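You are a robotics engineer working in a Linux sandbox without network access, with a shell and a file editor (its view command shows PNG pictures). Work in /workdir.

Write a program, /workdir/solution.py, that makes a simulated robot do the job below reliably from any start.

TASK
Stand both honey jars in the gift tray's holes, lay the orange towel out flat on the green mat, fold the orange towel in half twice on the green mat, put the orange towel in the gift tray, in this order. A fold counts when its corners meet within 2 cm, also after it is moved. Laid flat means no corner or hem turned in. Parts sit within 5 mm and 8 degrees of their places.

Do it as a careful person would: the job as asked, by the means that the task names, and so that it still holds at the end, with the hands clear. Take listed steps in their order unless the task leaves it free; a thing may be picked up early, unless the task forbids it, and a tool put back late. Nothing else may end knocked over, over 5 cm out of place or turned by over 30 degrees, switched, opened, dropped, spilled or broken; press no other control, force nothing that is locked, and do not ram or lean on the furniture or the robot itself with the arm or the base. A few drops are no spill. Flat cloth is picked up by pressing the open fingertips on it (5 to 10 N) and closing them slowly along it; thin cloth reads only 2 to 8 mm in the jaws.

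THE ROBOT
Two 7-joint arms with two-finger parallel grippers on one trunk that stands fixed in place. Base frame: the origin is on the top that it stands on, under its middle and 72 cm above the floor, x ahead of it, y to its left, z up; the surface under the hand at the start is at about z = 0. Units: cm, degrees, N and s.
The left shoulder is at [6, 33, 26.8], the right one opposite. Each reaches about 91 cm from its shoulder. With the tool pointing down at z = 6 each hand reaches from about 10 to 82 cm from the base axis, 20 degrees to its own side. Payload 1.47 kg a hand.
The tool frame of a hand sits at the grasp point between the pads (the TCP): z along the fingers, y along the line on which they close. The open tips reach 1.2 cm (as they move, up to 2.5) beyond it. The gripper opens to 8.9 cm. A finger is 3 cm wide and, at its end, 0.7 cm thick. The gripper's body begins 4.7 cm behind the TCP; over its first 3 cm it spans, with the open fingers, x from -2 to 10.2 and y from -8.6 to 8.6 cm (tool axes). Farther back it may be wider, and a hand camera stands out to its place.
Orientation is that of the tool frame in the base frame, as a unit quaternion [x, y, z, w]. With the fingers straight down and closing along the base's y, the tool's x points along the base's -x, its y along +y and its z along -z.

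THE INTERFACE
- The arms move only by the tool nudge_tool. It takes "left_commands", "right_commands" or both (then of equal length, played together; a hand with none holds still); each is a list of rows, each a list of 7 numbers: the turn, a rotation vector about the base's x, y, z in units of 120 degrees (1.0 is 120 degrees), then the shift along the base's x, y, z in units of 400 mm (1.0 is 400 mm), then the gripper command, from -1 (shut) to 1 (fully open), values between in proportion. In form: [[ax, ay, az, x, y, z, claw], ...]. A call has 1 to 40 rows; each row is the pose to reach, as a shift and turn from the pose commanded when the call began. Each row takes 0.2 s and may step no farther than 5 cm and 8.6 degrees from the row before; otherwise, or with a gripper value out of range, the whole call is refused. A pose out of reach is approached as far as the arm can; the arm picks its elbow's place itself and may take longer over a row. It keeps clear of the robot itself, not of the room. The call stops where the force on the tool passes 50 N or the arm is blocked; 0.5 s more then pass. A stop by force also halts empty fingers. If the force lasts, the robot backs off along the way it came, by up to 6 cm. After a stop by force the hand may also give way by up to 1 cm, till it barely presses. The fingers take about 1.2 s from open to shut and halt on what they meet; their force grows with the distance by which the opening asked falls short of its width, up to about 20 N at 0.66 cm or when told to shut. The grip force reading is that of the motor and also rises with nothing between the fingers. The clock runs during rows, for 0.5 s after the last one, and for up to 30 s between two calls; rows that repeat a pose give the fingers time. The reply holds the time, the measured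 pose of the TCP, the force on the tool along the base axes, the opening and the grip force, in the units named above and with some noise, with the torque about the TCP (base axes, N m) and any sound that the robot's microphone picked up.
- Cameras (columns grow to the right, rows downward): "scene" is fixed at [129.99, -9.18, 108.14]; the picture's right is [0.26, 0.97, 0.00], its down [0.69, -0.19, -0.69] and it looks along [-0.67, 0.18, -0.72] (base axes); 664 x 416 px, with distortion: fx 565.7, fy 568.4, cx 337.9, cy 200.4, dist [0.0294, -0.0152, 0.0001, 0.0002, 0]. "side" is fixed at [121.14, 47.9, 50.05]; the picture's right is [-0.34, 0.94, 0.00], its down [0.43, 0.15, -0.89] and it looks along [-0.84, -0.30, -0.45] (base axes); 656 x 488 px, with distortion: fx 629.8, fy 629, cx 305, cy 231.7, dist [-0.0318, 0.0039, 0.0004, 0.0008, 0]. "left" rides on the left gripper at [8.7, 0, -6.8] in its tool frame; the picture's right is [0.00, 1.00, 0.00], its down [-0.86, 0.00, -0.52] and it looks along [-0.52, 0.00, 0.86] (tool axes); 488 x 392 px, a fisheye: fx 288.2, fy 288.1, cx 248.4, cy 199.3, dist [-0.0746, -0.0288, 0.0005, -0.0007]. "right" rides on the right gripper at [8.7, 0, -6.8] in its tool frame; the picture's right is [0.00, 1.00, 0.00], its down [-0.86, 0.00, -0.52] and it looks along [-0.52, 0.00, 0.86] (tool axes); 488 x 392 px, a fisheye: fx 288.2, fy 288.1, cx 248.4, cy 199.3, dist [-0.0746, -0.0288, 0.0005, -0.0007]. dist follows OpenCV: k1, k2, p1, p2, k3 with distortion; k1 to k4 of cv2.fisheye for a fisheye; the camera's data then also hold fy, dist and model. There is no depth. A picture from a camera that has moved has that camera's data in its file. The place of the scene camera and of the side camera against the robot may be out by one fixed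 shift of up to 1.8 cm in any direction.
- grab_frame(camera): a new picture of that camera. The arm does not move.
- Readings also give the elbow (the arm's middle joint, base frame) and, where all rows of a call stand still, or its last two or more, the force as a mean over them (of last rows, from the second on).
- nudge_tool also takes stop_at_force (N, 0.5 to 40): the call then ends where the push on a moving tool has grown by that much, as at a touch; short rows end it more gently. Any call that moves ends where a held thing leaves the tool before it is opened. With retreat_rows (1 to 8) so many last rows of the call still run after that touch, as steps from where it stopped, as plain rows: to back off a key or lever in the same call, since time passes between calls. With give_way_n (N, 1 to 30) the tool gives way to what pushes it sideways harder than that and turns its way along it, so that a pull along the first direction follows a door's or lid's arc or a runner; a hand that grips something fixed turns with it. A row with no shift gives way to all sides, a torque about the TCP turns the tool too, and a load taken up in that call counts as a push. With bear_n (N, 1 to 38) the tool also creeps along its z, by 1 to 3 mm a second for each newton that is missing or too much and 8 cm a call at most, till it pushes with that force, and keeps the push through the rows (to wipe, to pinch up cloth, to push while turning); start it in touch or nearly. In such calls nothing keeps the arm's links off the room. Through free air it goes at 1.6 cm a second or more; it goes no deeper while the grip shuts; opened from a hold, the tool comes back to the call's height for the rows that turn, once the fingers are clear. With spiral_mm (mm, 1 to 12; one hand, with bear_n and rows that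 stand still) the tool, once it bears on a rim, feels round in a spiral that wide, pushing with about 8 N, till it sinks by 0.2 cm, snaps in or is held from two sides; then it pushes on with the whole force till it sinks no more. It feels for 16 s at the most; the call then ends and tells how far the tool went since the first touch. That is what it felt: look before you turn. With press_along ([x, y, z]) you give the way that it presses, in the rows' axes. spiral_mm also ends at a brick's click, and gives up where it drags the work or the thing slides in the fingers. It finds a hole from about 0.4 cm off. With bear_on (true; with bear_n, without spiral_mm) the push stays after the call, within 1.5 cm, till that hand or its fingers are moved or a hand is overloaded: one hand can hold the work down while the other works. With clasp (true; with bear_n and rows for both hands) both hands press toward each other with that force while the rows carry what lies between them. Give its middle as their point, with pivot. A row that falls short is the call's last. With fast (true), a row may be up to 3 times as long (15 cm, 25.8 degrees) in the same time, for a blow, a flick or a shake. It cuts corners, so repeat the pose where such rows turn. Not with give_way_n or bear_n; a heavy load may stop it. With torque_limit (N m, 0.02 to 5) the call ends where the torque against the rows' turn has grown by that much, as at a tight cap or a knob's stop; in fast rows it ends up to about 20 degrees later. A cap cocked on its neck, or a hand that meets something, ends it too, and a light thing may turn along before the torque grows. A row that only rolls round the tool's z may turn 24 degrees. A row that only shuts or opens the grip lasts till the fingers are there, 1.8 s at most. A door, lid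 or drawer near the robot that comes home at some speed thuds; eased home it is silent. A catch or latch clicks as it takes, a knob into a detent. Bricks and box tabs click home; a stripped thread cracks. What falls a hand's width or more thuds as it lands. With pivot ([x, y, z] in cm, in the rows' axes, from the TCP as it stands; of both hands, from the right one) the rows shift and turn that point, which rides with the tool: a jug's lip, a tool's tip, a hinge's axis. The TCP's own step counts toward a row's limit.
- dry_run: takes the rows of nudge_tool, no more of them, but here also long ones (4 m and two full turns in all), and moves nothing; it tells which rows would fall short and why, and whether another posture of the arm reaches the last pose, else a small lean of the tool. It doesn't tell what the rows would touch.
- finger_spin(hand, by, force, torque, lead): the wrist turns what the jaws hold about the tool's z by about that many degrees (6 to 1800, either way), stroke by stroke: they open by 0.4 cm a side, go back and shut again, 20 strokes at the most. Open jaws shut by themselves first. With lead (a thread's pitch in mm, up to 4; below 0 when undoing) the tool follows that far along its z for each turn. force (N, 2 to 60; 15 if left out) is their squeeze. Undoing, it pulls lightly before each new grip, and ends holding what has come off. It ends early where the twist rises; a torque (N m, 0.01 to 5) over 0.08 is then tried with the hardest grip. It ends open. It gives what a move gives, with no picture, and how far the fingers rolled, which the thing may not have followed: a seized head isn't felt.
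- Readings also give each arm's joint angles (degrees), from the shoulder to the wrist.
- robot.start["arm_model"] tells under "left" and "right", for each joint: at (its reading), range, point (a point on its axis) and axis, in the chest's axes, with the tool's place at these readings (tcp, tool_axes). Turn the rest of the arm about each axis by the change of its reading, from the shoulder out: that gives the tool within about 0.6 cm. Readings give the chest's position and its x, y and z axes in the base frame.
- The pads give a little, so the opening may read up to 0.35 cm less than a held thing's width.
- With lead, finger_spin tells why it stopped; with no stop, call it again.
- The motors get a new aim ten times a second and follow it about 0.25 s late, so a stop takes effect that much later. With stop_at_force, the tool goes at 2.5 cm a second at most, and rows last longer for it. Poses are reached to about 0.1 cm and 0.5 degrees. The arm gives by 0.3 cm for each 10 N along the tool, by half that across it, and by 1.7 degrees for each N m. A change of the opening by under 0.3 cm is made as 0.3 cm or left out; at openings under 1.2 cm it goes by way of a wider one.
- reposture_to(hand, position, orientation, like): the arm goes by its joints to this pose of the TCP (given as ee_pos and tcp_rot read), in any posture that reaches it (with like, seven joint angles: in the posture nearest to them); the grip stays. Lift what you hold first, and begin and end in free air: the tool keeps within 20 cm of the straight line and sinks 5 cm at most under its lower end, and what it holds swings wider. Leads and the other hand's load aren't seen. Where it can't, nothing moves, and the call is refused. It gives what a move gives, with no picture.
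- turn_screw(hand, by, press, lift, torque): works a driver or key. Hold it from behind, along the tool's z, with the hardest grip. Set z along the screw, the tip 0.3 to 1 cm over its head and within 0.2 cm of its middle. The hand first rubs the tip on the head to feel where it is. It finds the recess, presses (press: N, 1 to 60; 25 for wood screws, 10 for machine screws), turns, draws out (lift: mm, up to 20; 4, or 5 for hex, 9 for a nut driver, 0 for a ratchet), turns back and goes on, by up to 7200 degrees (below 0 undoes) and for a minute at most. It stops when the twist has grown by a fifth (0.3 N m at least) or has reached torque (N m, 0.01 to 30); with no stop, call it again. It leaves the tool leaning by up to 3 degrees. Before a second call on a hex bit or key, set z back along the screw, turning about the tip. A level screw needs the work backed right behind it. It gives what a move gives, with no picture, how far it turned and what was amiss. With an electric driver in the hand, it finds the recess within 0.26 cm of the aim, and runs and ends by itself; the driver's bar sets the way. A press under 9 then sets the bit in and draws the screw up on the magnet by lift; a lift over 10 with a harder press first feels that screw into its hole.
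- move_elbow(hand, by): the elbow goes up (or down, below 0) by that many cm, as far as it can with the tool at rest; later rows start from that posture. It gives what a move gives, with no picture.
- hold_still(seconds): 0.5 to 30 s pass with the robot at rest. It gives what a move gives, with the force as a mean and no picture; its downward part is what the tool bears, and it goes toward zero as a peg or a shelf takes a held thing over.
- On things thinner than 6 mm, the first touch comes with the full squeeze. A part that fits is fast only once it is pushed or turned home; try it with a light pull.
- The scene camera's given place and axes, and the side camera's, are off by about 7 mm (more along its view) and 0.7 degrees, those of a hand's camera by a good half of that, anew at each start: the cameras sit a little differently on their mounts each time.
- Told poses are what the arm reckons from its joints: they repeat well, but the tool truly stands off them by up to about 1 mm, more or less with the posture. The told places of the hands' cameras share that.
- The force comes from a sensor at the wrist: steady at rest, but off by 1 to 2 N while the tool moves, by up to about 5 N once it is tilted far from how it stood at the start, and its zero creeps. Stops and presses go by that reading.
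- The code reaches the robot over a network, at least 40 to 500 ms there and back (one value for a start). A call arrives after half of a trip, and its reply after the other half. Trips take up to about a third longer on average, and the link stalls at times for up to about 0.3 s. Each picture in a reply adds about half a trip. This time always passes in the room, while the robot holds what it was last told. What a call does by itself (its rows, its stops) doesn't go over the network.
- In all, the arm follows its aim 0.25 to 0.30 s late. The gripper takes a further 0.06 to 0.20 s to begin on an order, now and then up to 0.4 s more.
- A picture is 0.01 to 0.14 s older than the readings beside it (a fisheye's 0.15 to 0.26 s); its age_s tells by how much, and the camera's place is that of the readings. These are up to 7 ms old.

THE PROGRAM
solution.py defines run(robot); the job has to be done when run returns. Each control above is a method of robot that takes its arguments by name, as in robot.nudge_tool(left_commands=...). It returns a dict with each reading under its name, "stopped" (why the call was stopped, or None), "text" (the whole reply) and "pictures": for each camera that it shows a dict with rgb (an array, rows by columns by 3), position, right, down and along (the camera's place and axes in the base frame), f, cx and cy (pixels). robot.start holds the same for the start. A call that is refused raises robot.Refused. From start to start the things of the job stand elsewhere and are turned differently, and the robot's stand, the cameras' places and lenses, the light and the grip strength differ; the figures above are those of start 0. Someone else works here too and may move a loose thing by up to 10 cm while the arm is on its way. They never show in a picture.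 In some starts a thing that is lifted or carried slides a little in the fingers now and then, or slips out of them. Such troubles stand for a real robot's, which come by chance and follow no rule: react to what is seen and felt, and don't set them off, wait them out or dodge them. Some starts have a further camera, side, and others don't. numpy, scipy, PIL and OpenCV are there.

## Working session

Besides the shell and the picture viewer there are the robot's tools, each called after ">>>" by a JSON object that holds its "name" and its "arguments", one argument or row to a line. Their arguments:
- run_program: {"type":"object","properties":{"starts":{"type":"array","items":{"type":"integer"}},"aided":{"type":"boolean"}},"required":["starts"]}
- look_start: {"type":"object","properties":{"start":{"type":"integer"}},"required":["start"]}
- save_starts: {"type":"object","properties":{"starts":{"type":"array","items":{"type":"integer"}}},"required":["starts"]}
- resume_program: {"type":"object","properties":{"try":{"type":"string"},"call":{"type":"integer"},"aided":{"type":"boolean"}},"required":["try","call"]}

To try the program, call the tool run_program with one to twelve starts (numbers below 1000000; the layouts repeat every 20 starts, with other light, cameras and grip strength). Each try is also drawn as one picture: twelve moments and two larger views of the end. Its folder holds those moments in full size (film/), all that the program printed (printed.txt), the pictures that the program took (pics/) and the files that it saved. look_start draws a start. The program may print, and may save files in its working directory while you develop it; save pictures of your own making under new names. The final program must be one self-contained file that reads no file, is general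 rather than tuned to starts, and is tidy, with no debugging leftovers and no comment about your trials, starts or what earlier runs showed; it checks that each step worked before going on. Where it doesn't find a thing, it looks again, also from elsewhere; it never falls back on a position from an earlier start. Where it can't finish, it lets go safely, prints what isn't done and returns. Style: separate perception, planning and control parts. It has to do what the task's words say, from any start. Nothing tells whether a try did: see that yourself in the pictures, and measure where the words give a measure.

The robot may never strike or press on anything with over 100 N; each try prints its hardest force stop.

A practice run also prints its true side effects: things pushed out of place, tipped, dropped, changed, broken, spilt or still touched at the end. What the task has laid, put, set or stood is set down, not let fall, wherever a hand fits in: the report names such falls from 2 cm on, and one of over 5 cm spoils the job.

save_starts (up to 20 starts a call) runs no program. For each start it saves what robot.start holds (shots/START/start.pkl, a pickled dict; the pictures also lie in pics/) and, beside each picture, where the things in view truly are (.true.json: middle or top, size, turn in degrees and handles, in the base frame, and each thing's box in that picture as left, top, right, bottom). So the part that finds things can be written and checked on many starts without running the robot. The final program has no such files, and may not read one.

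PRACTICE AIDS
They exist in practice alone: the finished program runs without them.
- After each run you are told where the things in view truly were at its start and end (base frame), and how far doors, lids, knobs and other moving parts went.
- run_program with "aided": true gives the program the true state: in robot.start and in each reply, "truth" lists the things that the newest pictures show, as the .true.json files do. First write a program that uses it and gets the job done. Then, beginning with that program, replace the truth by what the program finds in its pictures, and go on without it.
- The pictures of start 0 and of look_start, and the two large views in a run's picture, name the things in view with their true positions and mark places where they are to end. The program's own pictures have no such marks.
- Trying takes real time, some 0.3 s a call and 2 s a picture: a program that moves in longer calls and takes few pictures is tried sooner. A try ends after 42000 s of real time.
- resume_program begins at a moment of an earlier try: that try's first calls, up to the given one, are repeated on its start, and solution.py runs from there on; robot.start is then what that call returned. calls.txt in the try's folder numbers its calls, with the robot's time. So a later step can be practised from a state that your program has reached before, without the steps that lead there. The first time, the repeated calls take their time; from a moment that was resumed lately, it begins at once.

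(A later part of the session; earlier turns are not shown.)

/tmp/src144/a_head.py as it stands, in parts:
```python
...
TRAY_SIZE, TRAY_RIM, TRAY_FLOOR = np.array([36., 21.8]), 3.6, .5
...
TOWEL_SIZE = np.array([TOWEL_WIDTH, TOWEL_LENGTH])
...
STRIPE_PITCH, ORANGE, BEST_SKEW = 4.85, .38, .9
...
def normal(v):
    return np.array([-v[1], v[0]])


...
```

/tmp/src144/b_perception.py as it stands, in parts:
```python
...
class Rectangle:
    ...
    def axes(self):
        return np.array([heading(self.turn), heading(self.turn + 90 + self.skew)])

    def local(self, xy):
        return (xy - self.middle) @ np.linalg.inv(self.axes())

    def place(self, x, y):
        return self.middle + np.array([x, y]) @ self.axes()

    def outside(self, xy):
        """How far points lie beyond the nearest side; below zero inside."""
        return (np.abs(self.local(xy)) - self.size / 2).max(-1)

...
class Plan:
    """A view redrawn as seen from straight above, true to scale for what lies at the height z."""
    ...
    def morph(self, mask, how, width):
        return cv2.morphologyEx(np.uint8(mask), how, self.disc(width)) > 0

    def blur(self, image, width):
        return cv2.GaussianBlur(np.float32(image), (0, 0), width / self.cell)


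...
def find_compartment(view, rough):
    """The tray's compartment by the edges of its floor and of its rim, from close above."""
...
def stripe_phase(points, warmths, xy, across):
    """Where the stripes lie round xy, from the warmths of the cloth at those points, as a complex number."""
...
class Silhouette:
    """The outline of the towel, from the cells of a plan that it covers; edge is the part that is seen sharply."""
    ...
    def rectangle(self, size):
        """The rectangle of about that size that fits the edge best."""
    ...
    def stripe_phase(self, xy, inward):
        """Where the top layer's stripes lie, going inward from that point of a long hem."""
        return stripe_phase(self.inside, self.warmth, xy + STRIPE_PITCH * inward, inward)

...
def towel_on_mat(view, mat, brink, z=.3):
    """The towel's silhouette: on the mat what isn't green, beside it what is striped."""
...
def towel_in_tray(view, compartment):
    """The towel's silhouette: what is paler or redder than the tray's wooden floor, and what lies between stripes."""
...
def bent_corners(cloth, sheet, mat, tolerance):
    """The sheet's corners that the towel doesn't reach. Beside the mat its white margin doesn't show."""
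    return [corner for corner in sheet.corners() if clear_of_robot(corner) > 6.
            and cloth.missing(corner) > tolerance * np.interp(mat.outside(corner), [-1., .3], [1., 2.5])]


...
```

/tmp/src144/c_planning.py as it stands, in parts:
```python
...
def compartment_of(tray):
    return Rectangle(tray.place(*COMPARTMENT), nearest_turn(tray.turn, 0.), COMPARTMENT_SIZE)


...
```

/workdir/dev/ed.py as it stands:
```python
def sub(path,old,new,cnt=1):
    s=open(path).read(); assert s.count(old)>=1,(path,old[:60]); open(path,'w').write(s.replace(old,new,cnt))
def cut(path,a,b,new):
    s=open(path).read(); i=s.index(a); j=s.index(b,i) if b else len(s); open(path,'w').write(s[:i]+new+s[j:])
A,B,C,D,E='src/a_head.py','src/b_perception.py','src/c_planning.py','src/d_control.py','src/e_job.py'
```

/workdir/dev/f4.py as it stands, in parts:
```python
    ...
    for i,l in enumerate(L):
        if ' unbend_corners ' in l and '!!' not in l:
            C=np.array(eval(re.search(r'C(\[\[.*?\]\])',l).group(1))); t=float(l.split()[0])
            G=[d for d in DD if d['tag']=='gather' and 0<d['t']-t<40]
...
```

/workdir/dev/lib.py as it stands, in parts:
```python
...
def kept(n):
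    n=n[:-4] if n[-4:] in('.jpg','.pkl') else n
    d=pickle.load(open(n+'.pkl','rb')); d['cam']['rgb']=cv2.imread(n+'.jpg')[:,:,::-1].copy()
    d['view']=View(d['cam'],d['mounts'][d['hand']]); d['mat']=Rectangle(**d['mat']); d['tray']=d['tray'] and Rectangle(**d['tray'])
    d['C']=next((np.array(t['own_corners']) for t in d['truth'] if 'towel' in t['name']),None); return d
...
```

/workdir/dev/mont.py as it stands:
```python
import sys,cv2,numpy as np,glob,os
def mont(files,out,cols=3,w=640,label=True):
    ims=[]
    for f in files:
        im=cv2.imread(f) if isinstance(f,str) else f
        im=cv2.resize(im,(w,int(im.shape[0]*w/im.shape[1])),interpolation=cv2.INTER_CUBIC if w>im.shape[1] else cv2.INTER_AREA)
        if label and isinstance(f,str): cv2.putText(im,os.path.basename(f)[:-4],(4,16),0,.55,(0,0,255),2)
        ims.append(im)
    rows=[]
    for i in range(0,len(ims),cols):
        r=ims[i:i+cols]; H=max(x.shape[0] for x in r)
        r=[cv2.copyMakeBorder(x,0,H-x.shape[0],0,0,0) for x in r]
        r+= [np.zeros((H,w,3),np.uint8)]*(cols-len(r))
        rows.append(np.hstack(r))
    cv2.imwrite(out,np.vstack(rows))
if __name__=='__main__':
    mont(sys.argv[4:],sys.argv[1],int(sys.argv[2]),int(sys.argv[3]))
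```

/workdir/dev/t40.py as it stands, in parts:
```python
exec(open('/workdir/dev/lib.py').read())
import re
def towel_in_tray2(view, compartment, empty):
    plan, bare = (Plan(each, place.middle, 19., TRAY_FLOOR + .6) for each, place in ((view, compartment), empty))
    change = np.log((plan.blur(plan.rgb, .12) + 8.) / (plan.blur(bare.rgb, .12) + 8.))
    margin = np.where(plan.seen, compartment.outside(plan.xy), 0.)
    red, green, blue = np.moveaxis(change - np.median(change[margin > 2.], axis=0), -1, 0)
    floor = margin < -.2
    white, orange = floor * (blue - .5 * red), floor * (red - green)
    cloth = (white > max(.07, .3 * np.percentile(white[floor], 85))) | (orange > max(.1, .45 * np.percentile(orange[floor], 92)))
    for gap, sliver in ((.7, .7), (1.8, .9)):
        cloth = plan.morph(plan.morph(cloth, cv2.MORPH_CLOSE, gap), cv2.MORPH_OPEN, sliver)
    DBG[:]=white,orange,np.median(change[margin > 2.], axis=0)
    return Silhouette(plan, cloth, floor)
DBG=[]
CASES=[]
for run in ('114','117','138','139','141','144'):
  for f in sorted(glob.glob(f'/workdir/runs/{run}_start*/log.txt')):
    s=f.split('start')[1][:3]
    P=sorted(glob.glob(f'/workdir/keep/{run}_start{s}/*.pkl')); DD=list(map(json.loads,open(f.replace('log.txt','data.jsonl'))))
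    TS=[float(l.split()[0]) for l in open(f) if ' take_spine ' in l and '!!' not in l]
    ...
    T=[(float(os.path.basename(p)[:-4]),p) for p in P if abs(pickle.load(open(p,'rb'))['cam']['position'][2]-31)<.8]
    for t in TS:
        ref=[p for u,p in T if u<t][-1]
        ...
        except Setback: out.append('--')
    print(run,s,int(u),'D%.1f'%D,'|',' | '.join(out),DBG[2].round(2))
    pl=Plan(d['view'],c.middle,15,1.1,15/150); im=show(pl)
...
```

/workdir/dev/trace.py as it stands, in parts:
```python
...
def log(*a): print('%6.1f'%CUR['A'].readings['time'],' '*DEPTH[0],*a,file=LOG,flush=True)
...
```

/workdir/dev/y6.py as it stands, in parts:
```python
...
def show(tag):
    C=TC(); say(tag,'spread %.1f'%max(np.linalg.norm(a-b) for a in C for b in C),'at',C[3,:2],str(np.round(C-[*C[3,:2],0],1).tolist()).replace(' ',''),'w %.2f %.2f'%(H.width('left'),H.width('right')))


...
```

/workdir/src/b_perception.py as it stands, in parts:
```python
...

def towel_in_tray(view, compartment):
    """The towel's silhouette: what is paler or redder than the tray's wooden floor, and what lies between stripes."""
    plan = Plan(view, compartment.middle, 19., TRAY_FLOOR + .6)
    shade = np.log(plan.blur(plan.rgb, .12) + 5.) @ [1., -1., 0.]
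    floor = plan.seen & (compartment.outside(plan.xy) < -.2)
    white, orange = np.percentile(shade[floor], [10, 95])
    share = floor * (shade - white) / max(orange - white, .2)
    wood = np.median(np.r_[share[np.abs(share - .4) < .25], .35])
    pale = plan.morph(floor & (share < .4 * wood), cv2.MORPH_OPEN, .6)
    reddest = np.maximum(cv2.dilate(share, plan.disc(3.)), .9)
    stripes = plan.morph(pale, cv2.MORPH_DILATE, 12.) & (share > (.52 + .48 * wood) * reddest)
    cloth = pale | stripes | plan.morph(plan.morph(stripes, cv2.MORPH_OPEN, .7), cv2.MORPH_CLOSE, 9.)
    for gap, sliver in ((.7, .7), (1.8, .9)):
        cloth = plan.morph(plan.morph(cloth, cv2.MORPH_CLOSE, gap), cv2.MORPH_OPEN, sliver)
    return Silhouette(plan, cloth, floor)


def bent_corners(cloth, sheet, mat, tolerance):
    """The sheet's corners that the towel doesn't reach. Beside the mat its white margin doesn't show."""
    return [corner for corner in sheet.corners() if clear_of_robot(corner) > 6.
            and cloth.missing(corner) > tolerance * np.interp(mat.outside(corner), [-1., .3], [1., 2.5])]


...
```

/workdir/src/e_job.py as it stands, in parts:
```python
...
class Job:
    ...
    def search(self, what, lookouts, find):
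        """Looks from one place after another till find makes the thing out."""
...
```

```bash
cd /workdir; sed -i "s/^for run in ('114','117',/for run in (/; s/^    for t in TS:/    for t in TS:\n        if not [p for u,p in T if 0<t-u<60]: continue/" dev/t40.py; time python3 dev/t40.py old
```

```text
138 186 637 D1.1 | 1.1 [21.5 16.2] f0.3 | 1.1 [21.5 16.4] f0.2 [0.05 0.05 0.05]
138 190 778 D1.4 | 1.2 [21.5 16. ] f0.5 | 1.2 [21.6 16.2] f0.5 [0.08 0.09 0.09]
138 190 800 D1.4 | 1.1 [21.4 16. ] f0.5 | 1.1 [21.6 16.2] f0.4 [-0.05 -0.05 -0.05]
138 194 657 D1.3 | 1.5 [20.3 16.1] f0.5 | 1.5 [20.4 16.2] f0.5 [-0.08 -0.08 -0.07]
138 194 685 D1.0 | 1.2 [20.2 16. ] f0.5 | 1.3 [20.3 16.2] f0.5 [-0.04 -0.04 -0.03]
138 194 713 D0.9 | 1.0 [20.2 15.9] f0.5 | 1.2 [20.4 16.1] f0.5 [-0.07 -0.07 -0.07]
138 196 629 D1.1 | 0.9 [20.2 16.3] f0.2 | 1.0 [20.3 16.4] f0.2 [0.03 0.03 0.03]
138 196 653 D1.1 | 0.9 [20.  16.2] f0.3 | 1.1 [20.2 16.3] f0.3 [0.08 0.09 0.09]
138 196 676 D1.2 | 1.2 [19.6 16.1] f0.6 | 1.2 [19.9 16.2] f0.5 [0.05 0.06 0.06]
138 197 627 D1.4 | 1.5 [21.1 16.2] f0.3 | 1.5 [21.2 16.4] f0.3 [0.01 0.02 0.02]
138 197 653 D1.2 | 0.8 [21.  16.1] f0.3 | 1.1 [21.2 16.3] f0.4 [-0.04 -0.04 -0.04]
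138 198 689 D1.4 | 1.0 [21.2 16.2] f0.4 | 1.2 [21.4 16.3] f0.4 [0.02 0.06 0.06]
138 198 719 D1.3 | 0.9 [21.3 16. ] f0.3 | 1.0 [21.4 16.1] f0.2 [-0. -0. -0.]
139 200 637 D1.2 | 0.8 [21.3 16.2] f0.3 | 0.8 [21.5 16.3] f0.3 [0.03 0.03 0.03]
139 201 611 D1.3 | 0.8 [21.4 16. ] f0.3 | 1.0 [21.5 16.2] f0.3 [-0.03 -0.03 -0.04]
139 202 949 D1.2 | 1.3 [20.8 16.4] f0.4 | 1.4 [20.9 16.5] f0.5 [-0.04 -0.04 -0.04]
139 202 984 D1.3 | 1.2 [20.8 16.3] f0.5 | 1.2 [21.  16.4] f0.4 [-0.01 -0.01 -0.01]
139 205 597 D1.5 | 1.6 [21.4 16.1] f0.5 | 1.7 [22.  16.2] f0.5 [0.1  0.12 0.12]
139 205 624 D1.4 | 1.3 [21.4 16.1] f0.6 | 1.4 [22.  16.3] f0.5 [0.1  0.12 0.12]
139 207 810 D2.6 | 1.0 [21.4 16. ] f0.4 | 1.1 [21.6 16.2] f0.5 [-0. -0. -0.]
139 209 722 D2.8 | 2.7 [21.5 16. ] f0.6 | 2.7 [21.6 16.1] f0.6 [0.12 0.12 0.12]
139 209 747 D2.6 | 2.3 [21.3 15.8] f0.4 | 2.3 [21.4 16.1] f0.4 [0.05 0.05 0.05]
139 209 772 D2.4 | 2.2 [21.2 15.9] f0.4 | 2.2 [21.3 16. ] f0.4 [0.14 0.14 0.14]
139 209 2189 D2.1 | 3.7 [21.2 16.3] f2.3 | 1.5 [21.4 16.5] f0.3 [0.11 0.11 0.11]
139 209 2214 D1.7 | 0.7 [21.2 16.1] f0.3 | 0.8 [21.3 16.3] f0.2 [0.15 0.15 0.15]
139 211 876 D1.3 | 1.1 [21.5 16.2] f0.3 | 1.1 [21.7 16.3] f0.3 [-0.01 -0.01 -0.01]
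139 213 578 D1.0 | 1.5 [21.5 16.2] f0.4 | 1.3 [21.6 16.3] f0.3 [-0.04 -0.04 -0.04]
139 213 600 D0.9 | 2.0 [21.5 16.2] f0.7 | 1.2 [21.7 16.2] f0.3 [-0.07 -0.07 -0.07]
139 213 622 D0.8 | 1.7 [21.5 16.2] f0.5 | 1.1 [21.7 16.2] f0.3 [-0.06 -0.06 -0.06]
139 214 603 D1.1 | 1.0 [21.3 16.3] f0.2 | 1.2 [21.5 16.5] f0.2 [-0.06 -0.06 -0.06]
139 217 663 D0.9 | 0.9 [21.1 16.1] f0.3 | 1.1 [21.3 16.2] f0.3 [0.01 0.01 0.01]
139 219 559 D0.9 | 0.8 [21.2 15.8] f0.5 | 0.8 [21.4 15.8] f0.4 [0.06 0.07 0.07]
141 203 642 D1.2 | 1.2 [21.2 16.2] f0.4 | 5.6 [22.  16.6] f3.3 [0.   0.02 0.02]
141 204 1200 D1.7 | 4.3 [21.6 14.3] f1.5 | 1.8 [21.5 16.1] f0.6 [0.06 0.06 0.06]
141 204 1225 D2.1 | 1.7 [21.3 15.5] f1.1 | 1.5 [21.5 15.7] f0.9 [-0.01 -0.01 -0.01]
141 204 1248 D1.9 | 4.1 [21.5 15.2] f1.2 | 4.8 [22.4 15.8] f3.2 [0.05 0.05 0.05]
141 204 1867 D1.6 | 2.2 [21.6 16. ] f1.1 | 1.2 [21.5 16.1] f0.4 [0.07 0.07 0.07]
141 204 1898 D1.6 | 0.7 [21.4 15.8] f0.4 | 0.9 [21.5 16. ] f0.3 [0.06 0.06 0.06]
141 208 1028 D0.9 | 1.6 [20.5 15.7] f1.0 | 1.5 [20.8 15.9] f0.8 [0.05 0.08 0.08]
141 208 1050 D1.0 | 1.2 [20.6 15.8] f0.7 | 1.2 [20.8 15.9] f0.6 [-0.02 -0.02 -0.02]
141 215 1003 D1.3 | 1.3 [21.6 15.9] f0.4 | 4.7 [22.9 16.2] f3.0 [-0.07 -0.07 -0.08]
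141 215 1029 D1.1 | 1.1 [21.4 15.9] f0.4 | 4.7 [22.9 16.2] f3.1 [-0.08 -0.08 -0.09]
141 218 768 D0.6 | 1.2 [21.2 16. ] f0.5 | 1.3 [21.3 16.1] f0.6 [-0.02 -0.02 -0.02]
141 229 847 D1.4 | 1.0 [21.3 15.9] f0.5 | 1.1 [21.4 16.1] f0.4 [0.04 0.04 0.04]
141 236 1165 D1.0 | 2.0 [21.3 15.9] f1.3 | 4.7 [21.8 16.2] f2.8 [-0.02 -0.05 -0.06]
144 241 671 D1.1 | 1.0 [21.4 16. ] f0.5 | 1.0 [21.6 16.1] f0.4 [0.02 0.02 0.02]
144 244 843 D1.6 | 1.4 [21.6 16.3] f0.3 | 4.8 [22.  16.6] f2.4 [-0.04 -0.04 -0.04]
144 244 868 D1.0 | 0.9 [21.3 16.1] f0.3 | 1.0 [21.4 16.2] f0.4 [-0. -0. -0.]
144 246 755 D0.8 | 1.1 [21.  16.2] f0.4 | 6.0 [21.8 16.6] f3.6 [0.1 0.1 0.1]
144 247 656 D1.1 | 0.7 [21.4 16.1] f0.3 | 0.8 [21.4 16.2] f0.3 [-0.05 -0.06 -0.06]
144 248 1348 D1.2 | 4.6 [22.9 17.4] f1.8 | 1.0 [21.6 16.2] f0.3 [0.04 0.04 0.04]
144 248 1371 D1.0 | 7.2 [22.4 18.3] f1.4 | 0.9 [21.6 16.2] f0.4 [-0.05 -0.05 -0.05]
144 249 717 D1.2 | 1.1 [21.4 16.2] f0.3 | 1.2 [21.6 16.4] f0.3 [-0.04 -0.04 -0.04]
144 252 651 D1.1 | 1.0 [21.3 16.1] f0.3 | 5.2 [22.2 16.3] f3.1 [0.12 0.12 0.12]
144 256 583 D1.2 | 1.0 [20.9 15.9] f0.4 | 1.2 [21.1 16. ] f0.5 [0. 0. 0.]
real	0m22.754s
user	0m21.159s
sys	0m0.619s
```

View /workdir/dev/m.png

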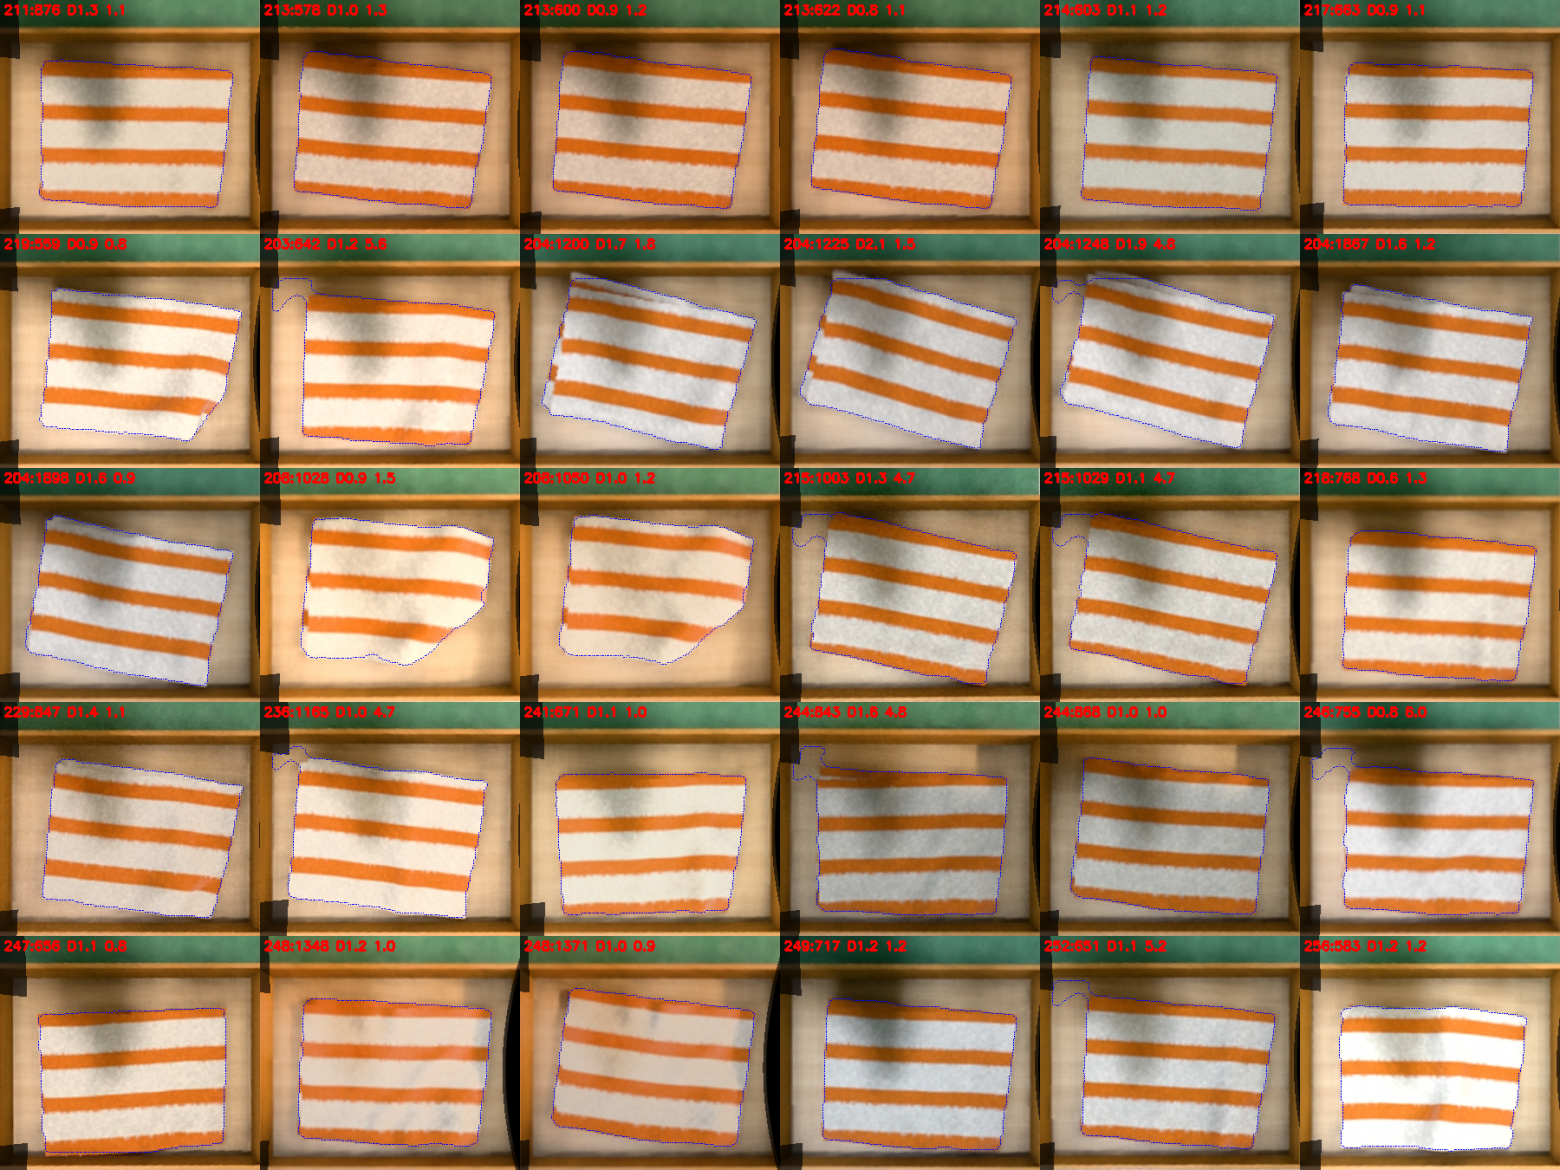

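```bash
cd /workdir; python3 - <<'E'
s=open('dev/t40.py').read()
exec(s[:s.index('ims=[]')])
ims=[]
for run,s,u,ref,p,sp in CASES:
    if (s,int(u)) not in (('246',755),('252',651)): continue
    d,r=kept(p),kept(ref); c,c0=(find_compartment(e['view'],compartment_of(d['tray'])) for e in (d,r)); print(c,c0)
    towel_in_tray2(d['view'],c,(r['view'],c0))
    ims+=[show(Plan(e['view'],k.middle,19,1.1)) for e,k in ((d,c),(r,c0))]+[cv2.cvtColor(np.uint8(np.clip(128+300*x,0,255)),cv2.COLOR_GRAY2BGR) for x in DBG[:2]]
mont(ims,'/workdir/dev/m.png',4,300)
E
grep -h -A4 " take_spine " runs/1{38,39,41,44}_start*/log.txt | grep " rectangle " | awk 'NR%2==0' | sed 's/.*R(\[[^]]*\] *\([-0-9.]*\).*/\1/' | tr '\n' ' '
```

```text
Rectangle(middle=array([47.43, 42.94]), turn=np.float64(-1.44), size=array([27.5, 20.4]), skew=0.0) Rectangle(middle=array([47.43, 42.94]), turn=np.float64(-1.44), size=array([27.5, 20.4]), skew=0.0)
Rectangle(middle=array([47.35, 42.91]), turn=np.float64(-0.48), size=array([27.5, 20.4]), skew=0.0) Rectangle(middle=array([47.35, 42.91]), turn=np.float64(-0.48), size=array([27.5, 20.4]), skew=0.0)
2.9 4.4 11.6 6.0 2.2 1.4 3.0 1.2 6.0 8.8 10.9 6.8 6.4 3.7 8.9 5.4 2.3 5.8 4.6 5.5 10.1 4.1 13.5 5.5 6.8 6.7 -0.1 3.0 4.1 -1.8 3.1 5.4 5.6 5.9 1.6 
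```

View /workdir/dev/m.png

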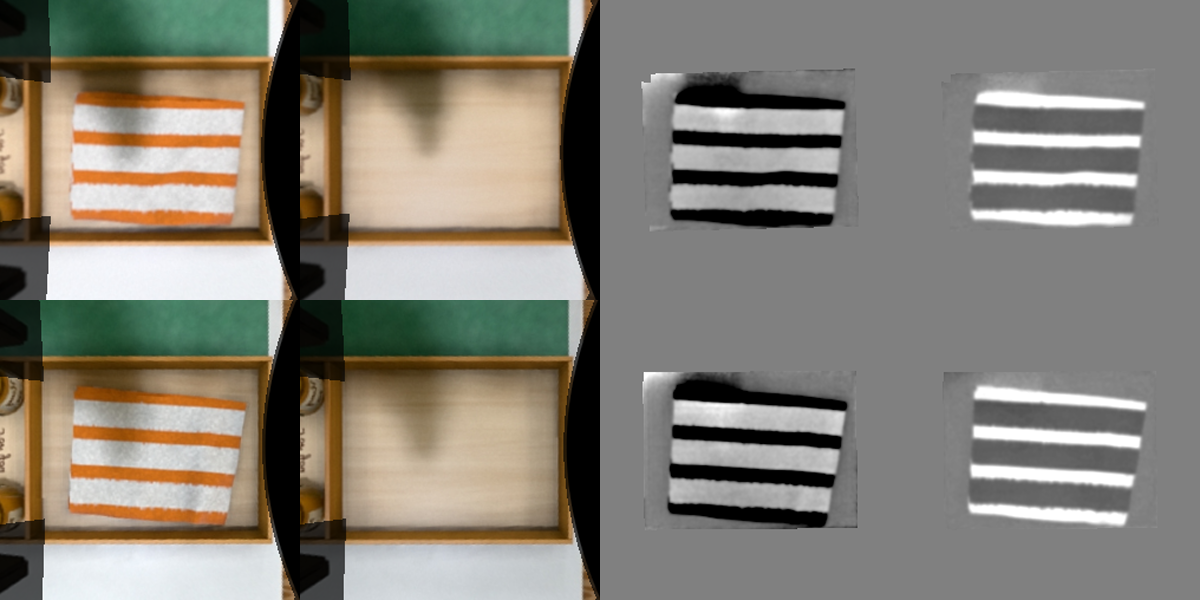

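```bash
cd /workdir; sed -i 's/blue - .5 \* red/blue - red/; s/max(.07, .3 \* np.percentile(white\[floor\], 85))/max(.05, .42 * np.percentile(white[floor], 80))/' dev/t40.py; python3 dev/t40.py | awk '{printf "%s:%s %s %s %s %s %s; ", $2,$3,$4,$6,$7,$8,$9} NR%3==0 {print ""}'
```

```text
186:637 D1.1 1.1 [21.6 16.4] f0.3; 190:778 D1.4 1.2 [21.7 16.2] f0.5; 190:800 D1.4 1.1 [21.6 16.2] f0.4; 
194:657 D1.3 1.5 [20.5 16.2] f0.5; 194:685 D1.0 1.3 [20.4 16.2] f0.5; 194:713 D0.9 1.2 [20.4 16.1] f0.5; 
196:629 D1.1 1.0 [20.4 16.4] f0.2; 196:653 D1.1 1.1 [20.2 16.3] f0.3; 196:676 D1.2 1.2 [20. 16.2] f0.5; 
197:627 D1.4 1.5 [21.3 16.4] f0.3; 197:653 D1.2 1.1 [21.2 16.3] f0.4; 198:689 D1.4 1.1 [21.5 16.3] f0.4; 
198:719 D1.3 0.9 [21.6 16.1] f0.3; 200:637 D1.2 0.8 [21.5 16.3] f0.3; 201:611 D1.3 1.0 [21.6 16.2] f0.3; 
202:949 D1.2 1.3 [21. 16.5] f0.4; 202:984 D1.3 1.3 [21. 16.4] f0.5; 205:597 D1.5 1.6 [22. 16.2] f0.5; 
205:624 D1.4 1.4 [22. 16.3] f0.5; 207:810 D2.6 1.2 [21.6 16.2] f0.5; 209:722 D2.8 2.8 [21.6 16.1] f0.6; 
209:747 D2.6 2.3 [21.5 16. ]; 209:772 D2.4 2.2 [21.4 16. ]; 209:2189 D2.1 1.5 [21.5 16.5] f0.3; 
209:2214 D1.7 0.8 [21.4 16.3] f0.2; 211:876 D1.3 1.1 [21.7 16.3] f0.3; 213:578 D1.0 1.3 [21.7 16.3] f0.3; 
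213:600 D0.9 1.2 [21.7 16.2] f0.3; 213:622 D0.8 1.1 [21.7 16.2] f0.3; 214:603 D1.1 1.2 [21.5 16.5] f0.2; 
217:663 D0.9 1.1 [21.4 16.2] f0.3; 219:559 D0.9 0.9 [21.5 15.9] f0.5; 203:642 D1.2 1.2 [21.4 16.3] f0.4; 
204:1200 D1.7 1.9 [21.6 16.2] f0.6; 204:1225 D2.1 1.6 [21.6 15.8] f1.0; 204:1248 D1.9 1.8 [21.7 15.9] f1.1; 
204:1867 D1.6 1.3 [21.7 16.2] f0.5; 204:1898 D1.6 0.9 [21.6 16.1] f0.4; 208:1028 D0.9 1.4 [20.8 16. ]; 
208:1050 D1.0 1.3 [20.9 16. ]; 215:1003 D1.3 4.8 [22.7 16.2] f3.1; 215:1029 D1.1 4.8 [22.8 16.1] f3.1; 
218:768 D0.6 1.3 [21.4 16.1] f0.6; 229:847 D1.4 1.2 [21.4 16.2] f0.4; 236:1165 D1.0 2.8 [21.7 16.3] f1.1; 
241:671 D1.1 1.1 [21.6 16.1] f0.5; 244:843 D1.6 1.4 [21.7 16.4] f0.3; 244:868 D1.0 1.0 [21.5 16.2] f0.4; 
246:755 D0.8 1.2 [21.3 16.4] f0.5; 247:656 D1.1 0.8 [21.5 16.2] f0.3; 248:1348 D1.2 1.0 [21.7 16.2] f0.4; 
248:1371 D1.0 1.1 [21.7 16.2] f0.6; 249:717 D1.2 1.2 [21.7 16.4] f0.3; 252:651 D1.1 1.0 [21.5 16.1] f0.3; 
256:583 D1.2 1.2 [21.1 16.2] f0.4; 
```

```bash
cd /workdir; python3 - <<'E'
exec(open('dev/ed.py').read())
cut(B,'def towel_in_tray(','def bent_corners(','''def towel_in_tray(view, compartment, empty):
    """The towel's silhouette: what is paler or redder than the floor; empty is the view and compartment without it."""
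    plan, bare = (Plan(each, place.middle, 19., TRAY_FLOOR + .6) for each, place in ((view, compartment), empty))
    tints, wood = (np.log(plan.blur(rgb, .12) + 8.) @ [[-1, 1], [0, -1], [1, 0]] for rgb in (plan.rgb, bare.rgb))
    floor = plan.seen & bare.seen & (compartment.outside(plan.xy) < -.2)
    tints -= np.maximum(wood, np.median(wood[floor], axis=0))
    cloth = floor & (tints > np.maximum(.47 * np.percentile(tints[floor], 91, axis=0), .06)).any(-1)
    for gap, sliver in ((.7, .7), (1.8, .9)):
        cloth = plan.morph(plan.morph(cloth, cv2.MORPH_CLOSE, gap), cv2.MORPH_OPEN, sliver)
    return Silhouette(plan, cloth, floor)


''')
s=open('dev/t40.py').read()
s=s[:s.index('def towel_in_tray2')]+'towel_in_tray2=towel_in_tray\n'+s[s.index('DBG=[]'):].replace(',DBG[2].round(2)','')
open('dev/t40.py','w').write(s)
E
python3 dev/t40.py | sed 's/\. /.0 /g;s/\. \]/.0]/' | awk '{printf "%s:%s %s %s %s %s; ", $2,$3,$4,$6,$7,$8} NR%4==0 {print ""}'
```

```text
186:637 D1.1 1.1 [21.5 16.4]; 190:778 D1.4 1.2 [21.6 16.1]; 190:800 D1.4 1.1 [21.5 16.1]; 194:657 D1.3 1.5 [20.4 16.2]; 
194:685 D1.0 1.2 [20.3 16.1]; 194:713 D0.9 1.1 [20.3 16.0; 196:629 D1.1 1.0 [20.3 16.3]; 196:653 D1.1 1.0 [20.1 16.2]; 
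196:676 D1.2 1.2 [19.8 16.1]; 197:627 D1.4 1.5 [21.2 16.3]; 197:653 D1.2 1.0 [21.1 16.3]; 198:689 D1.4 1.0 [21.4 16.3]; 
198:719 D1.3 0.9 [21.4 16.1]; 200:637 D1.2 0.8 [21.5 16.3]; 201:611 D1.3 1.0 [21.5 16.1]; 202:949 D1.2 1.4 [20.9 16.5]; 
202:984 D1.3 1.2 [20.9 16.3]; 205:597 D1.5 1.7 [21.9 16.2]; 205:624 D1.4 1.4 [21.9 16.2]; 207:810 D2.6 1.1 [21.5 16.1]; 
209:722 D2.8 2.7 [21.5 16.1]; 209:747 D2.6 2.3 [21.4 16.0; 209:772 D2.4 2.2 [21.3 16.0; 209:2189 D2.1 1.3 [21.4 16.3]; 
209:2214 D1.7 0.7 [21.4 16.1]; 211:876 D1.3 1.1 [21.6 16.2]; 213:578 D1.0 1.2 [21.6 16.2]; 213:600 D0.9 1.2 [21.6 16.2]; 
213:622 D0.8 1.0 [21.6 16.2]; 214:603 D1.1 1.2 [21.4 16.4]; 217:663 D0.9 1.0 [21.2 16.2]; 219:559 D0.9 0.7 [21.4 15.7]; 
203:642 D1.2 1.2 [21.3 16.3]; 204:1200 D1.7 1.6 [21.4 16.0; 204:1225 D2.1 1.9 [21.4 15.7]; 204:1248 D1.9 1.8 [21.5 15.8]; 
204:1867 D1.6 1.1 [21.5 15.9]; 204:1898 D1.6 0.7 [21.5 15.8]; 208:1028 D0.9 1.2 [20.7 15.8]; 208:1050 D1.0 1.2 [20.7 15.8]; 
215:1003 D1.3 1.2 [21.6 16.0; 215:1029 D1.1 1.0 [21.6 15.9]; 218:768 D0.6 1.3 [21.3 16.1]; 229:847 D1.4 0.9 [21.3 15.9]; 
236:1165 D1.0 4.1 [21.4 15.3]; 241:671 D1.1 1.1 [21.5 16.1]; 244:843 D1.6 1.4 [21.7 16.3]; 244:868 D1.0 0.9 [21.4 16.1]; 
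246:755 D0.8 1.2 [21.2 16.3]; 247:656 D1.1 0.8 [21.4 16.2]; 248:1348 D1.2 1.0 [21.6 16.2]; 248:1371 D1.0 7.0 [21.2 16.0; 
249:717 D1.2 1.2 [21.5 16.3]; 252:651 D1.1 1.0 [21.4 16.1]; 256:583 D1.2 1.0 [21.0 15.9]; 
```

```bash
cd /workdir; sed -i 's/np.maximum(.47 \* np.percentile(tints\[floor\], 91, axis=0), .06)/np.maximum(np.percentile(tints[floor], 91, axis=0) * [.3, .48], .05)/' src/b_perception.py; python3 dev/t40.py | sed 's/\. /.0 /g;s/\. \]/.0]/' | awk '{printf "%s:%s %s %s; ", $2,$3,$4,$6} NR%6==0 {print ""}'
```

```text
186:637 D1.1 1.1; 190:778 D1.4 1.2; 190:800 D1.4 1.1; 194:657 D1.3 1.5; 194:685 D1.0 1.2; 194:713 D0.9 1.1; 
196:629 D1.1 1.0; 196:653 D1.1 1.0; 196:676 D1.2 1.2; 197:627 D1.4 1.5; 197:653 D1.2 1.1; 198:689 D1.4 1.0; 
198:719 D1.3 0.9; 200:637 D1.2 0.8; 201:611 D1.3 1.0; 202:949 D1.2 1.3; 202:984 D1.3 1.2; 205:597 D1.5 1.7; 
205:624 D1.4 1.4; 207:810 D2.6 1.1; 209:722 D2.8 2.7; 209:747 D2.6 2.3; 209:772 D2.4 2.2; 209:2189 D2.1 1.5; 
209:2214 D1.7 0.8; 211:876 D1.3 1.1; 213:578 D1.0 1.3; 213:600 D0.9 1.1; 213:622 D0.8 1.1; 214:603 D1.1 1.1; 
217:663 D0.9 1.1; 219:559 D0.9 0.8; 203:642 D1.2 1.1; 204:1200 D1.7 1.6; 204:1225 D2.1 1.8; 204:1248 D1.9 1.7; 
204:1867 D1.6 1.1; 204:1898 D1.6 0.8; 208:1028 D0.9 1.3; 208:1050 D1.0 1.2; 215:1003 D1.3 1.2; 215:1029 D1.1 1.0; 
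218:768 D0.6 1.3; 229:847 D1.4 1.0; 236:1165 D1.0 1.0; 241:671 D1.1 1.0; 244:843 D1.6 1.4; 244:868 D1.0 0.9; 
246:755 D0.8 1.2; 247:656 D1.1 0.8; 248:1348 D1.2 1.1; 248:1371 D1.0 1.0; 249:717 D1.2 1.2; 252:651 D1.1 1.0; 
256:583 D1.2 1.1; 
```

```bash
cd /workdir; cat > dev/t41.py <<'E'
exec(open('/workdir/dev/lib.py').read())
import re
for run in sys.argv[1:]:
  for f in sorted(glob.glob(f'/workdir/runs/{run}_start*/log.txt')):
    L=open(f).read().splitlines(); DD=list(map(json.loads,open(f.replace('log.txt','data.jsonl'))))
    for i,l in enumerate(L):
        if ' unbend_corners ' in l and '!!' not in l:
            C=np.array(eval(re.search(r'C(\[\[.*?\]\])',l).group(1))); t=float(l.split()[0])
            G=[d for d in DD if d['tag']=='gather' and 0<d['t']-t<40]
            sp=[d for d in DD if d['tag']=='spread' and d['t']<t]
            if not G or not sp: continue
            F=np.array(sp[-1]['C']); left=[(0,1),(2,3)][int(F[2:,1].mean()>F[:2,1].mean())]; right=tuple(set(range(4))-set(left))
            d=kept([d for d in DD if d['tag']=='rect' and d['t']<G[0]['t']][-1]['pic']); fl=kept([d for d in DD if d['tag']=='rect' and d['t']<t and d['size'][1]>40][-1]['pic'])
            S=towel_on_mat(d['view'],d['mat'],d['brink'],.6); R=S.rectangle(np.array([21.5,31.5])); ac=normal(R.axes()[0])
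            S0=towel_on_mat(fl['view'],d['mat'],d['brink']); R0=S0.rectangle(TOWEL_SIZE)
            p0=sum(stripe_phase(S0.inside,S0.warmth,R0.place(0,y),-R0.axes()[0]) for y in (-12,-6,0,6,12))
            ph=[stripe_phase(S.inside,S.warmth,R.place(x,0),ac) for x in (-9.1,9.1)]; cm=lambda z:np.angle(z)/2/np.pi*STRIPE_PITCH
            top,bot=R.local(C[list(left),:2]),R.local(C[list(right),:2])
            print(run,f.split('start')[1][:3],G[0]['cycle'] or 0,'w%.2f'%G[0]['w']['right'],'true top %5.2f dy/2 %5.2f'%(top[:,1].mean(),(top[:,1].mean()-bot[:,1].mean())/2),'| hem-crease %5.2f hem-flat %5.2f crease-flat %5.2f flat %5.2f'%(cm(ph[1]/ph[0]),cm(ph[1]/p0),cm(ph[0]/p0),cm(p0)))
E
python3 dev/t41.py 138 139 141 144
```

```text
138 180 2 w0.36 true top  0.03 dy/2  0.15 | hem-crease -0.06 hem-flat  0.04 crease-flat  0.10 flat -0.88
138 181 0 w0.60 true top  0.02 dy/2 -0.13 | hem-crease -0.08 hem-flat  0.04 crease-flat  0.12 flat -0.93
138 183 0 w1.15 true top -0.21 dy/2  0.00 | hem-crease  0.04 hem-flat  0.09 crease-flat  0.05 flat  0.76
138 183 1 w1.15 true top -0.35 dy/2  0.10 | hem-crease -0.17 hem-flat -0.19 crease-flat -0.02 flat -0.77
138 184 2 w0.40 true top  0.17 dy/2  0.15 | hem-crease -0.10 hem-flat  0.04 crease-flat  0.14 flat  0.77
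138 186 0 w0.47 true top -0.31 dy/2 -0.18 | hem-crease -0.13 hem-flat -0.09 crease-flat  0.04 flat  0.77
138 190 2 w0.48 true top -0.24 dy/2 -0.23 | hem-crease -0.14 hem-flat -0.09 crease-flat  0.05 flat  0.72
138 191 0 w0.44 true top  0.19 dy/2 -0.12 | hem-crease -0.06 hem-flat  0.07 crease-flat  0.13 flat  0.71
138 194 0 w0.46 true top -0.17 dy/2 -0.13 | hem-crease -0.10 hem-flat  0.00 crease-flat  0.10 flat  0.74
138 196 0 w0.56 true top -0.19 dy/2 -0.30 | hem-crease -0.13 hem-flat  0.04 crease-flat  0.17 flat  0.61
138 197 0 w0.53 true top -0.15 dy/2 -0.15 | hem-crease -0.15 hem-flat -0.17 crease-flat -0.02 flat  0.87
138 198 0 w0.49 true top -0.04 dy/2 -0.18 | hem-crease  0.02 hem-flat  0.11 crease-flat  0.09 flat  0.75
139 200 0 w0.47 true top -0.19 dy/2 -0.20 | hem-crease -0.11 hem-flat  0.02 crease-flat  0.13 flat  0.70
139 201 0 w0.44 true top -0.23 dy/2 -0.22 | hem-crease -0.26 hem-flat -0.15 crease-flat  0.11 flat  0.71
139 202 1 w0.35 true top -0.04 dy/2 -0.07 | hem-crease -0.08 hem-flat -0.11 crease-flat -0.03 flat  0.90
139 205 1 w0.47 true top  0.03 dy/2  0.02 | hem-crease  0.11 hem-flat  0.13 crease-flat  0.02 flat  0.79
139 207 1 w0.48 true top -0.16 dy/2 -0.00 | hem-crease -0.01 hem-flat  0.15 crease-flat  0.16 flat  0.79
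139 209 0 w0.48 true top -0.12 dy/2 -0.10 | hem-crease -0.15 hem-flat -0.12 crease-flat  0.03 flat  0.77
139 209 4 w0.48 true top -0.31 dy/2 -0.33 | hem-crease -0.19 hem-flat -0.21 crease-flat -0.02 flat -0.79
139 211 0 w0.47 true top -0.25 dy/2 -0.22 | hem-crease -0.24 hem-flat -0.18 crease-flat  0.07 flat  0.73
139 213 0 w0.45 true top -0.19 dy/2 -0.20 | hem-crease -0.26 hem-flat -0.13 crease-flat  0.13 flat  0.75
139 213 2 w0.25 true top  0.17 dy/2  0.07 | hem-crease -0.02 hem-flat  0.06 crease-flat  0.08 flat -0.85
139 213 4 w0.45 true top  0.17 dy/2  0.20 | hem-crease -0.11 hem-flat  0.10 crease-flat  0.21 flat  0.74
139 214 0 w0.49 true top -0.12 dy/2 -0.23 | hem-crease -0.08 hem-flat -0.07 crease-flat  0.02 flat  0.76
139 217 0 w0.64 true top -0.07 dy/2 -0.07 | hem-crease  0.00 hem-flat -0.05 crease-flat -0.05 flat  0.87
139 219 0 w0.53 true top  0.08 dy/2  0.18 | hem-crease  0.16 hem-flat  0.10 crease-flat -0.06 flat -0.85
141 203 0 w0.53 true top -0.26 dy/2 -0.18 | hem-crease -0.07 hem-flat -0.12 crease-flat -0.05 flat  0.76
141 204 1 w0.36 true top -0.10 dy/2  0.15 | hem-crease -0.13 hem-flat -0.03 crease-flat  0.10 flat  0.81
141 204 2 w0.44 true top -0.09 dy/2 -0.03 | hem-crease  0.03 hem-flat  0.07 crease-flat  0.04 flat -0.92
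141 204 3 w0.44 true top -0.34 dy/2 -0.05 | hem-crease -0.25 hem-flat -0.20 crease-flat  0.05 flat -0.83
141 208 0 w0.28 true top -0.05 dy/2 -0.10 | hem-crease  0.04 hem-flat  0.10 crease-flat  0.06 flat  0.69
141 208 1 w0.48 true top  0.10 dy/2  0.22 | hem-crease  0.08 hem-flat -0.01 crease-flat -0.09 flat -0.85
141 210 1 w0.24 true top -0.06 dy/2  0.05 | hem-crease -0.06 hem-flat -0.02 crease-flat  0.04 flat  0.76
141 210 2 w0.36 true top  0.03 dy/2  0.15 | hem-crease -0.07 hem-flat  0.01 crease-flat  0.08 flat  0.79
141 212 0 w0.49 true top  0.11 dy/2 -0.18 | hem-crease -0.15 hem-flat -0.07 crease-flat  0.07 flat  0.80
141 212 3 w0.59 true top  0.09 dy/2  0.05 | hem-crease -0.15 hem-flat -0.00 crease-flat  0.15 flat  0.76
141 215 2 w0.44 true top  0.08 dy/2  0.05 | hem-crease -0.18 hem-flat -0.02 crease-flat  0.16 flat  0.77
141 218 0 w0.59 true top -0.27 dy/2 -0.25 | hem-crease -0.20 hem-flat -0.10 crease-flat  0.10 flat  0.74
141 227 0 w0.44 true top -0.16 dy/2 -0.23 | hem-crease -0.23 hem-flat -0.04 crease-flat  0.20 flat  0.69
141 229 1 w0.44 true top -0.25 dy/2 -0.12 | hem-crease -0.09 hem-flat -0.16 crease-flat -0.06 flat -0.75
141 236 3 w0.60 true top -0.00 dy/2  0.05 | hem-crease -0.04 hem-flat -0.06 crease-flat -0.02 flat -0.76
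144 241 0 w0.49 true top -0.11 dy/2 -0.23 | hem-crease -0.05 hem-flat -0.05 crease-flat  0.00 flat  0.74
144 242 0 w1.21 true top  0.20 dy/2 -0.20 | hem-crease -0.10 hem-flat -0.03 crease-flat  0.07 flat  0.78
144 244 0 w0.43 true top -0.25 dy/2 -0.22 | hem-crease -0.06 hem-flat  0.01 crease-flat  0.06 flat  0.67
144 246 1 w0.48 true top -0.16 dy/2 -0.15 | hem-crease -0.21 hem-flat -0.07 crease-flat  0.14 flat  0.74
144 247 0 w0.50 true top  0.02 dy/2 -0.08 | hem-crease  0.02 hem-flat  0.17 crease-flat  0.15 flat  0.70
144 248 0 w0.68 true top -0.29 dy/2 -0.18 | hem-crease -0.08 hem-flat -0.08 crease-flat  0.00 flat  0.71
144 248 2 w0.56 true top -0.20 dy/2 -0.10 | hem-crease -0.03 hem-flat  0.01 crease-flat  0.04 flat  0.75
144 248 3 w1.24 true top -0.36 dy/2 -0.15 | hem-crease -0.14 hem-flat -0.21 crease-flat -0.08 flat  0.79
144 249 0 w0.44 true top -0.15 dy/2 -0.10 | hem-crease -0.04 hem-flat  0.04 crease-flat  0.08 flat  0.76
144 250 0 w0.52 true top -0.19 dy/2 -0.25 | hem-crease -0.17 hem-flat -0.16 crease-flat  0.01 flat  0.81
144 252 0 w0.56 true top -0.20 dy/2 -0.20 | hem-crease -0.10 hem-flat -0.05 crease-flat  0.05 flat  0.76
144 253 0 w1.17 true top -0.22 dy/2 -0.23 | hem-crease -0.15 hem-flat -0.12 crease-flat  0.02 flat  0.74
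144 253 1 w0.39 true top -0.12 dy/2 -0.13 | hem-crease -0.07 hem-flat -0.10 crease-flat -0.03 flat -0.79
144 256 0 w0.51 true top  0.08 dy/2  0.25 | hem-crease  0.06 hem-flat  0.11 crease-flat  0.05 flat -0.80
144 257 3 w0.29 true top  0.35 dy/2  0.30 | hem-crease -0.04 hem-flat  0.11 crease-flat  0.15 flat  0.73
```

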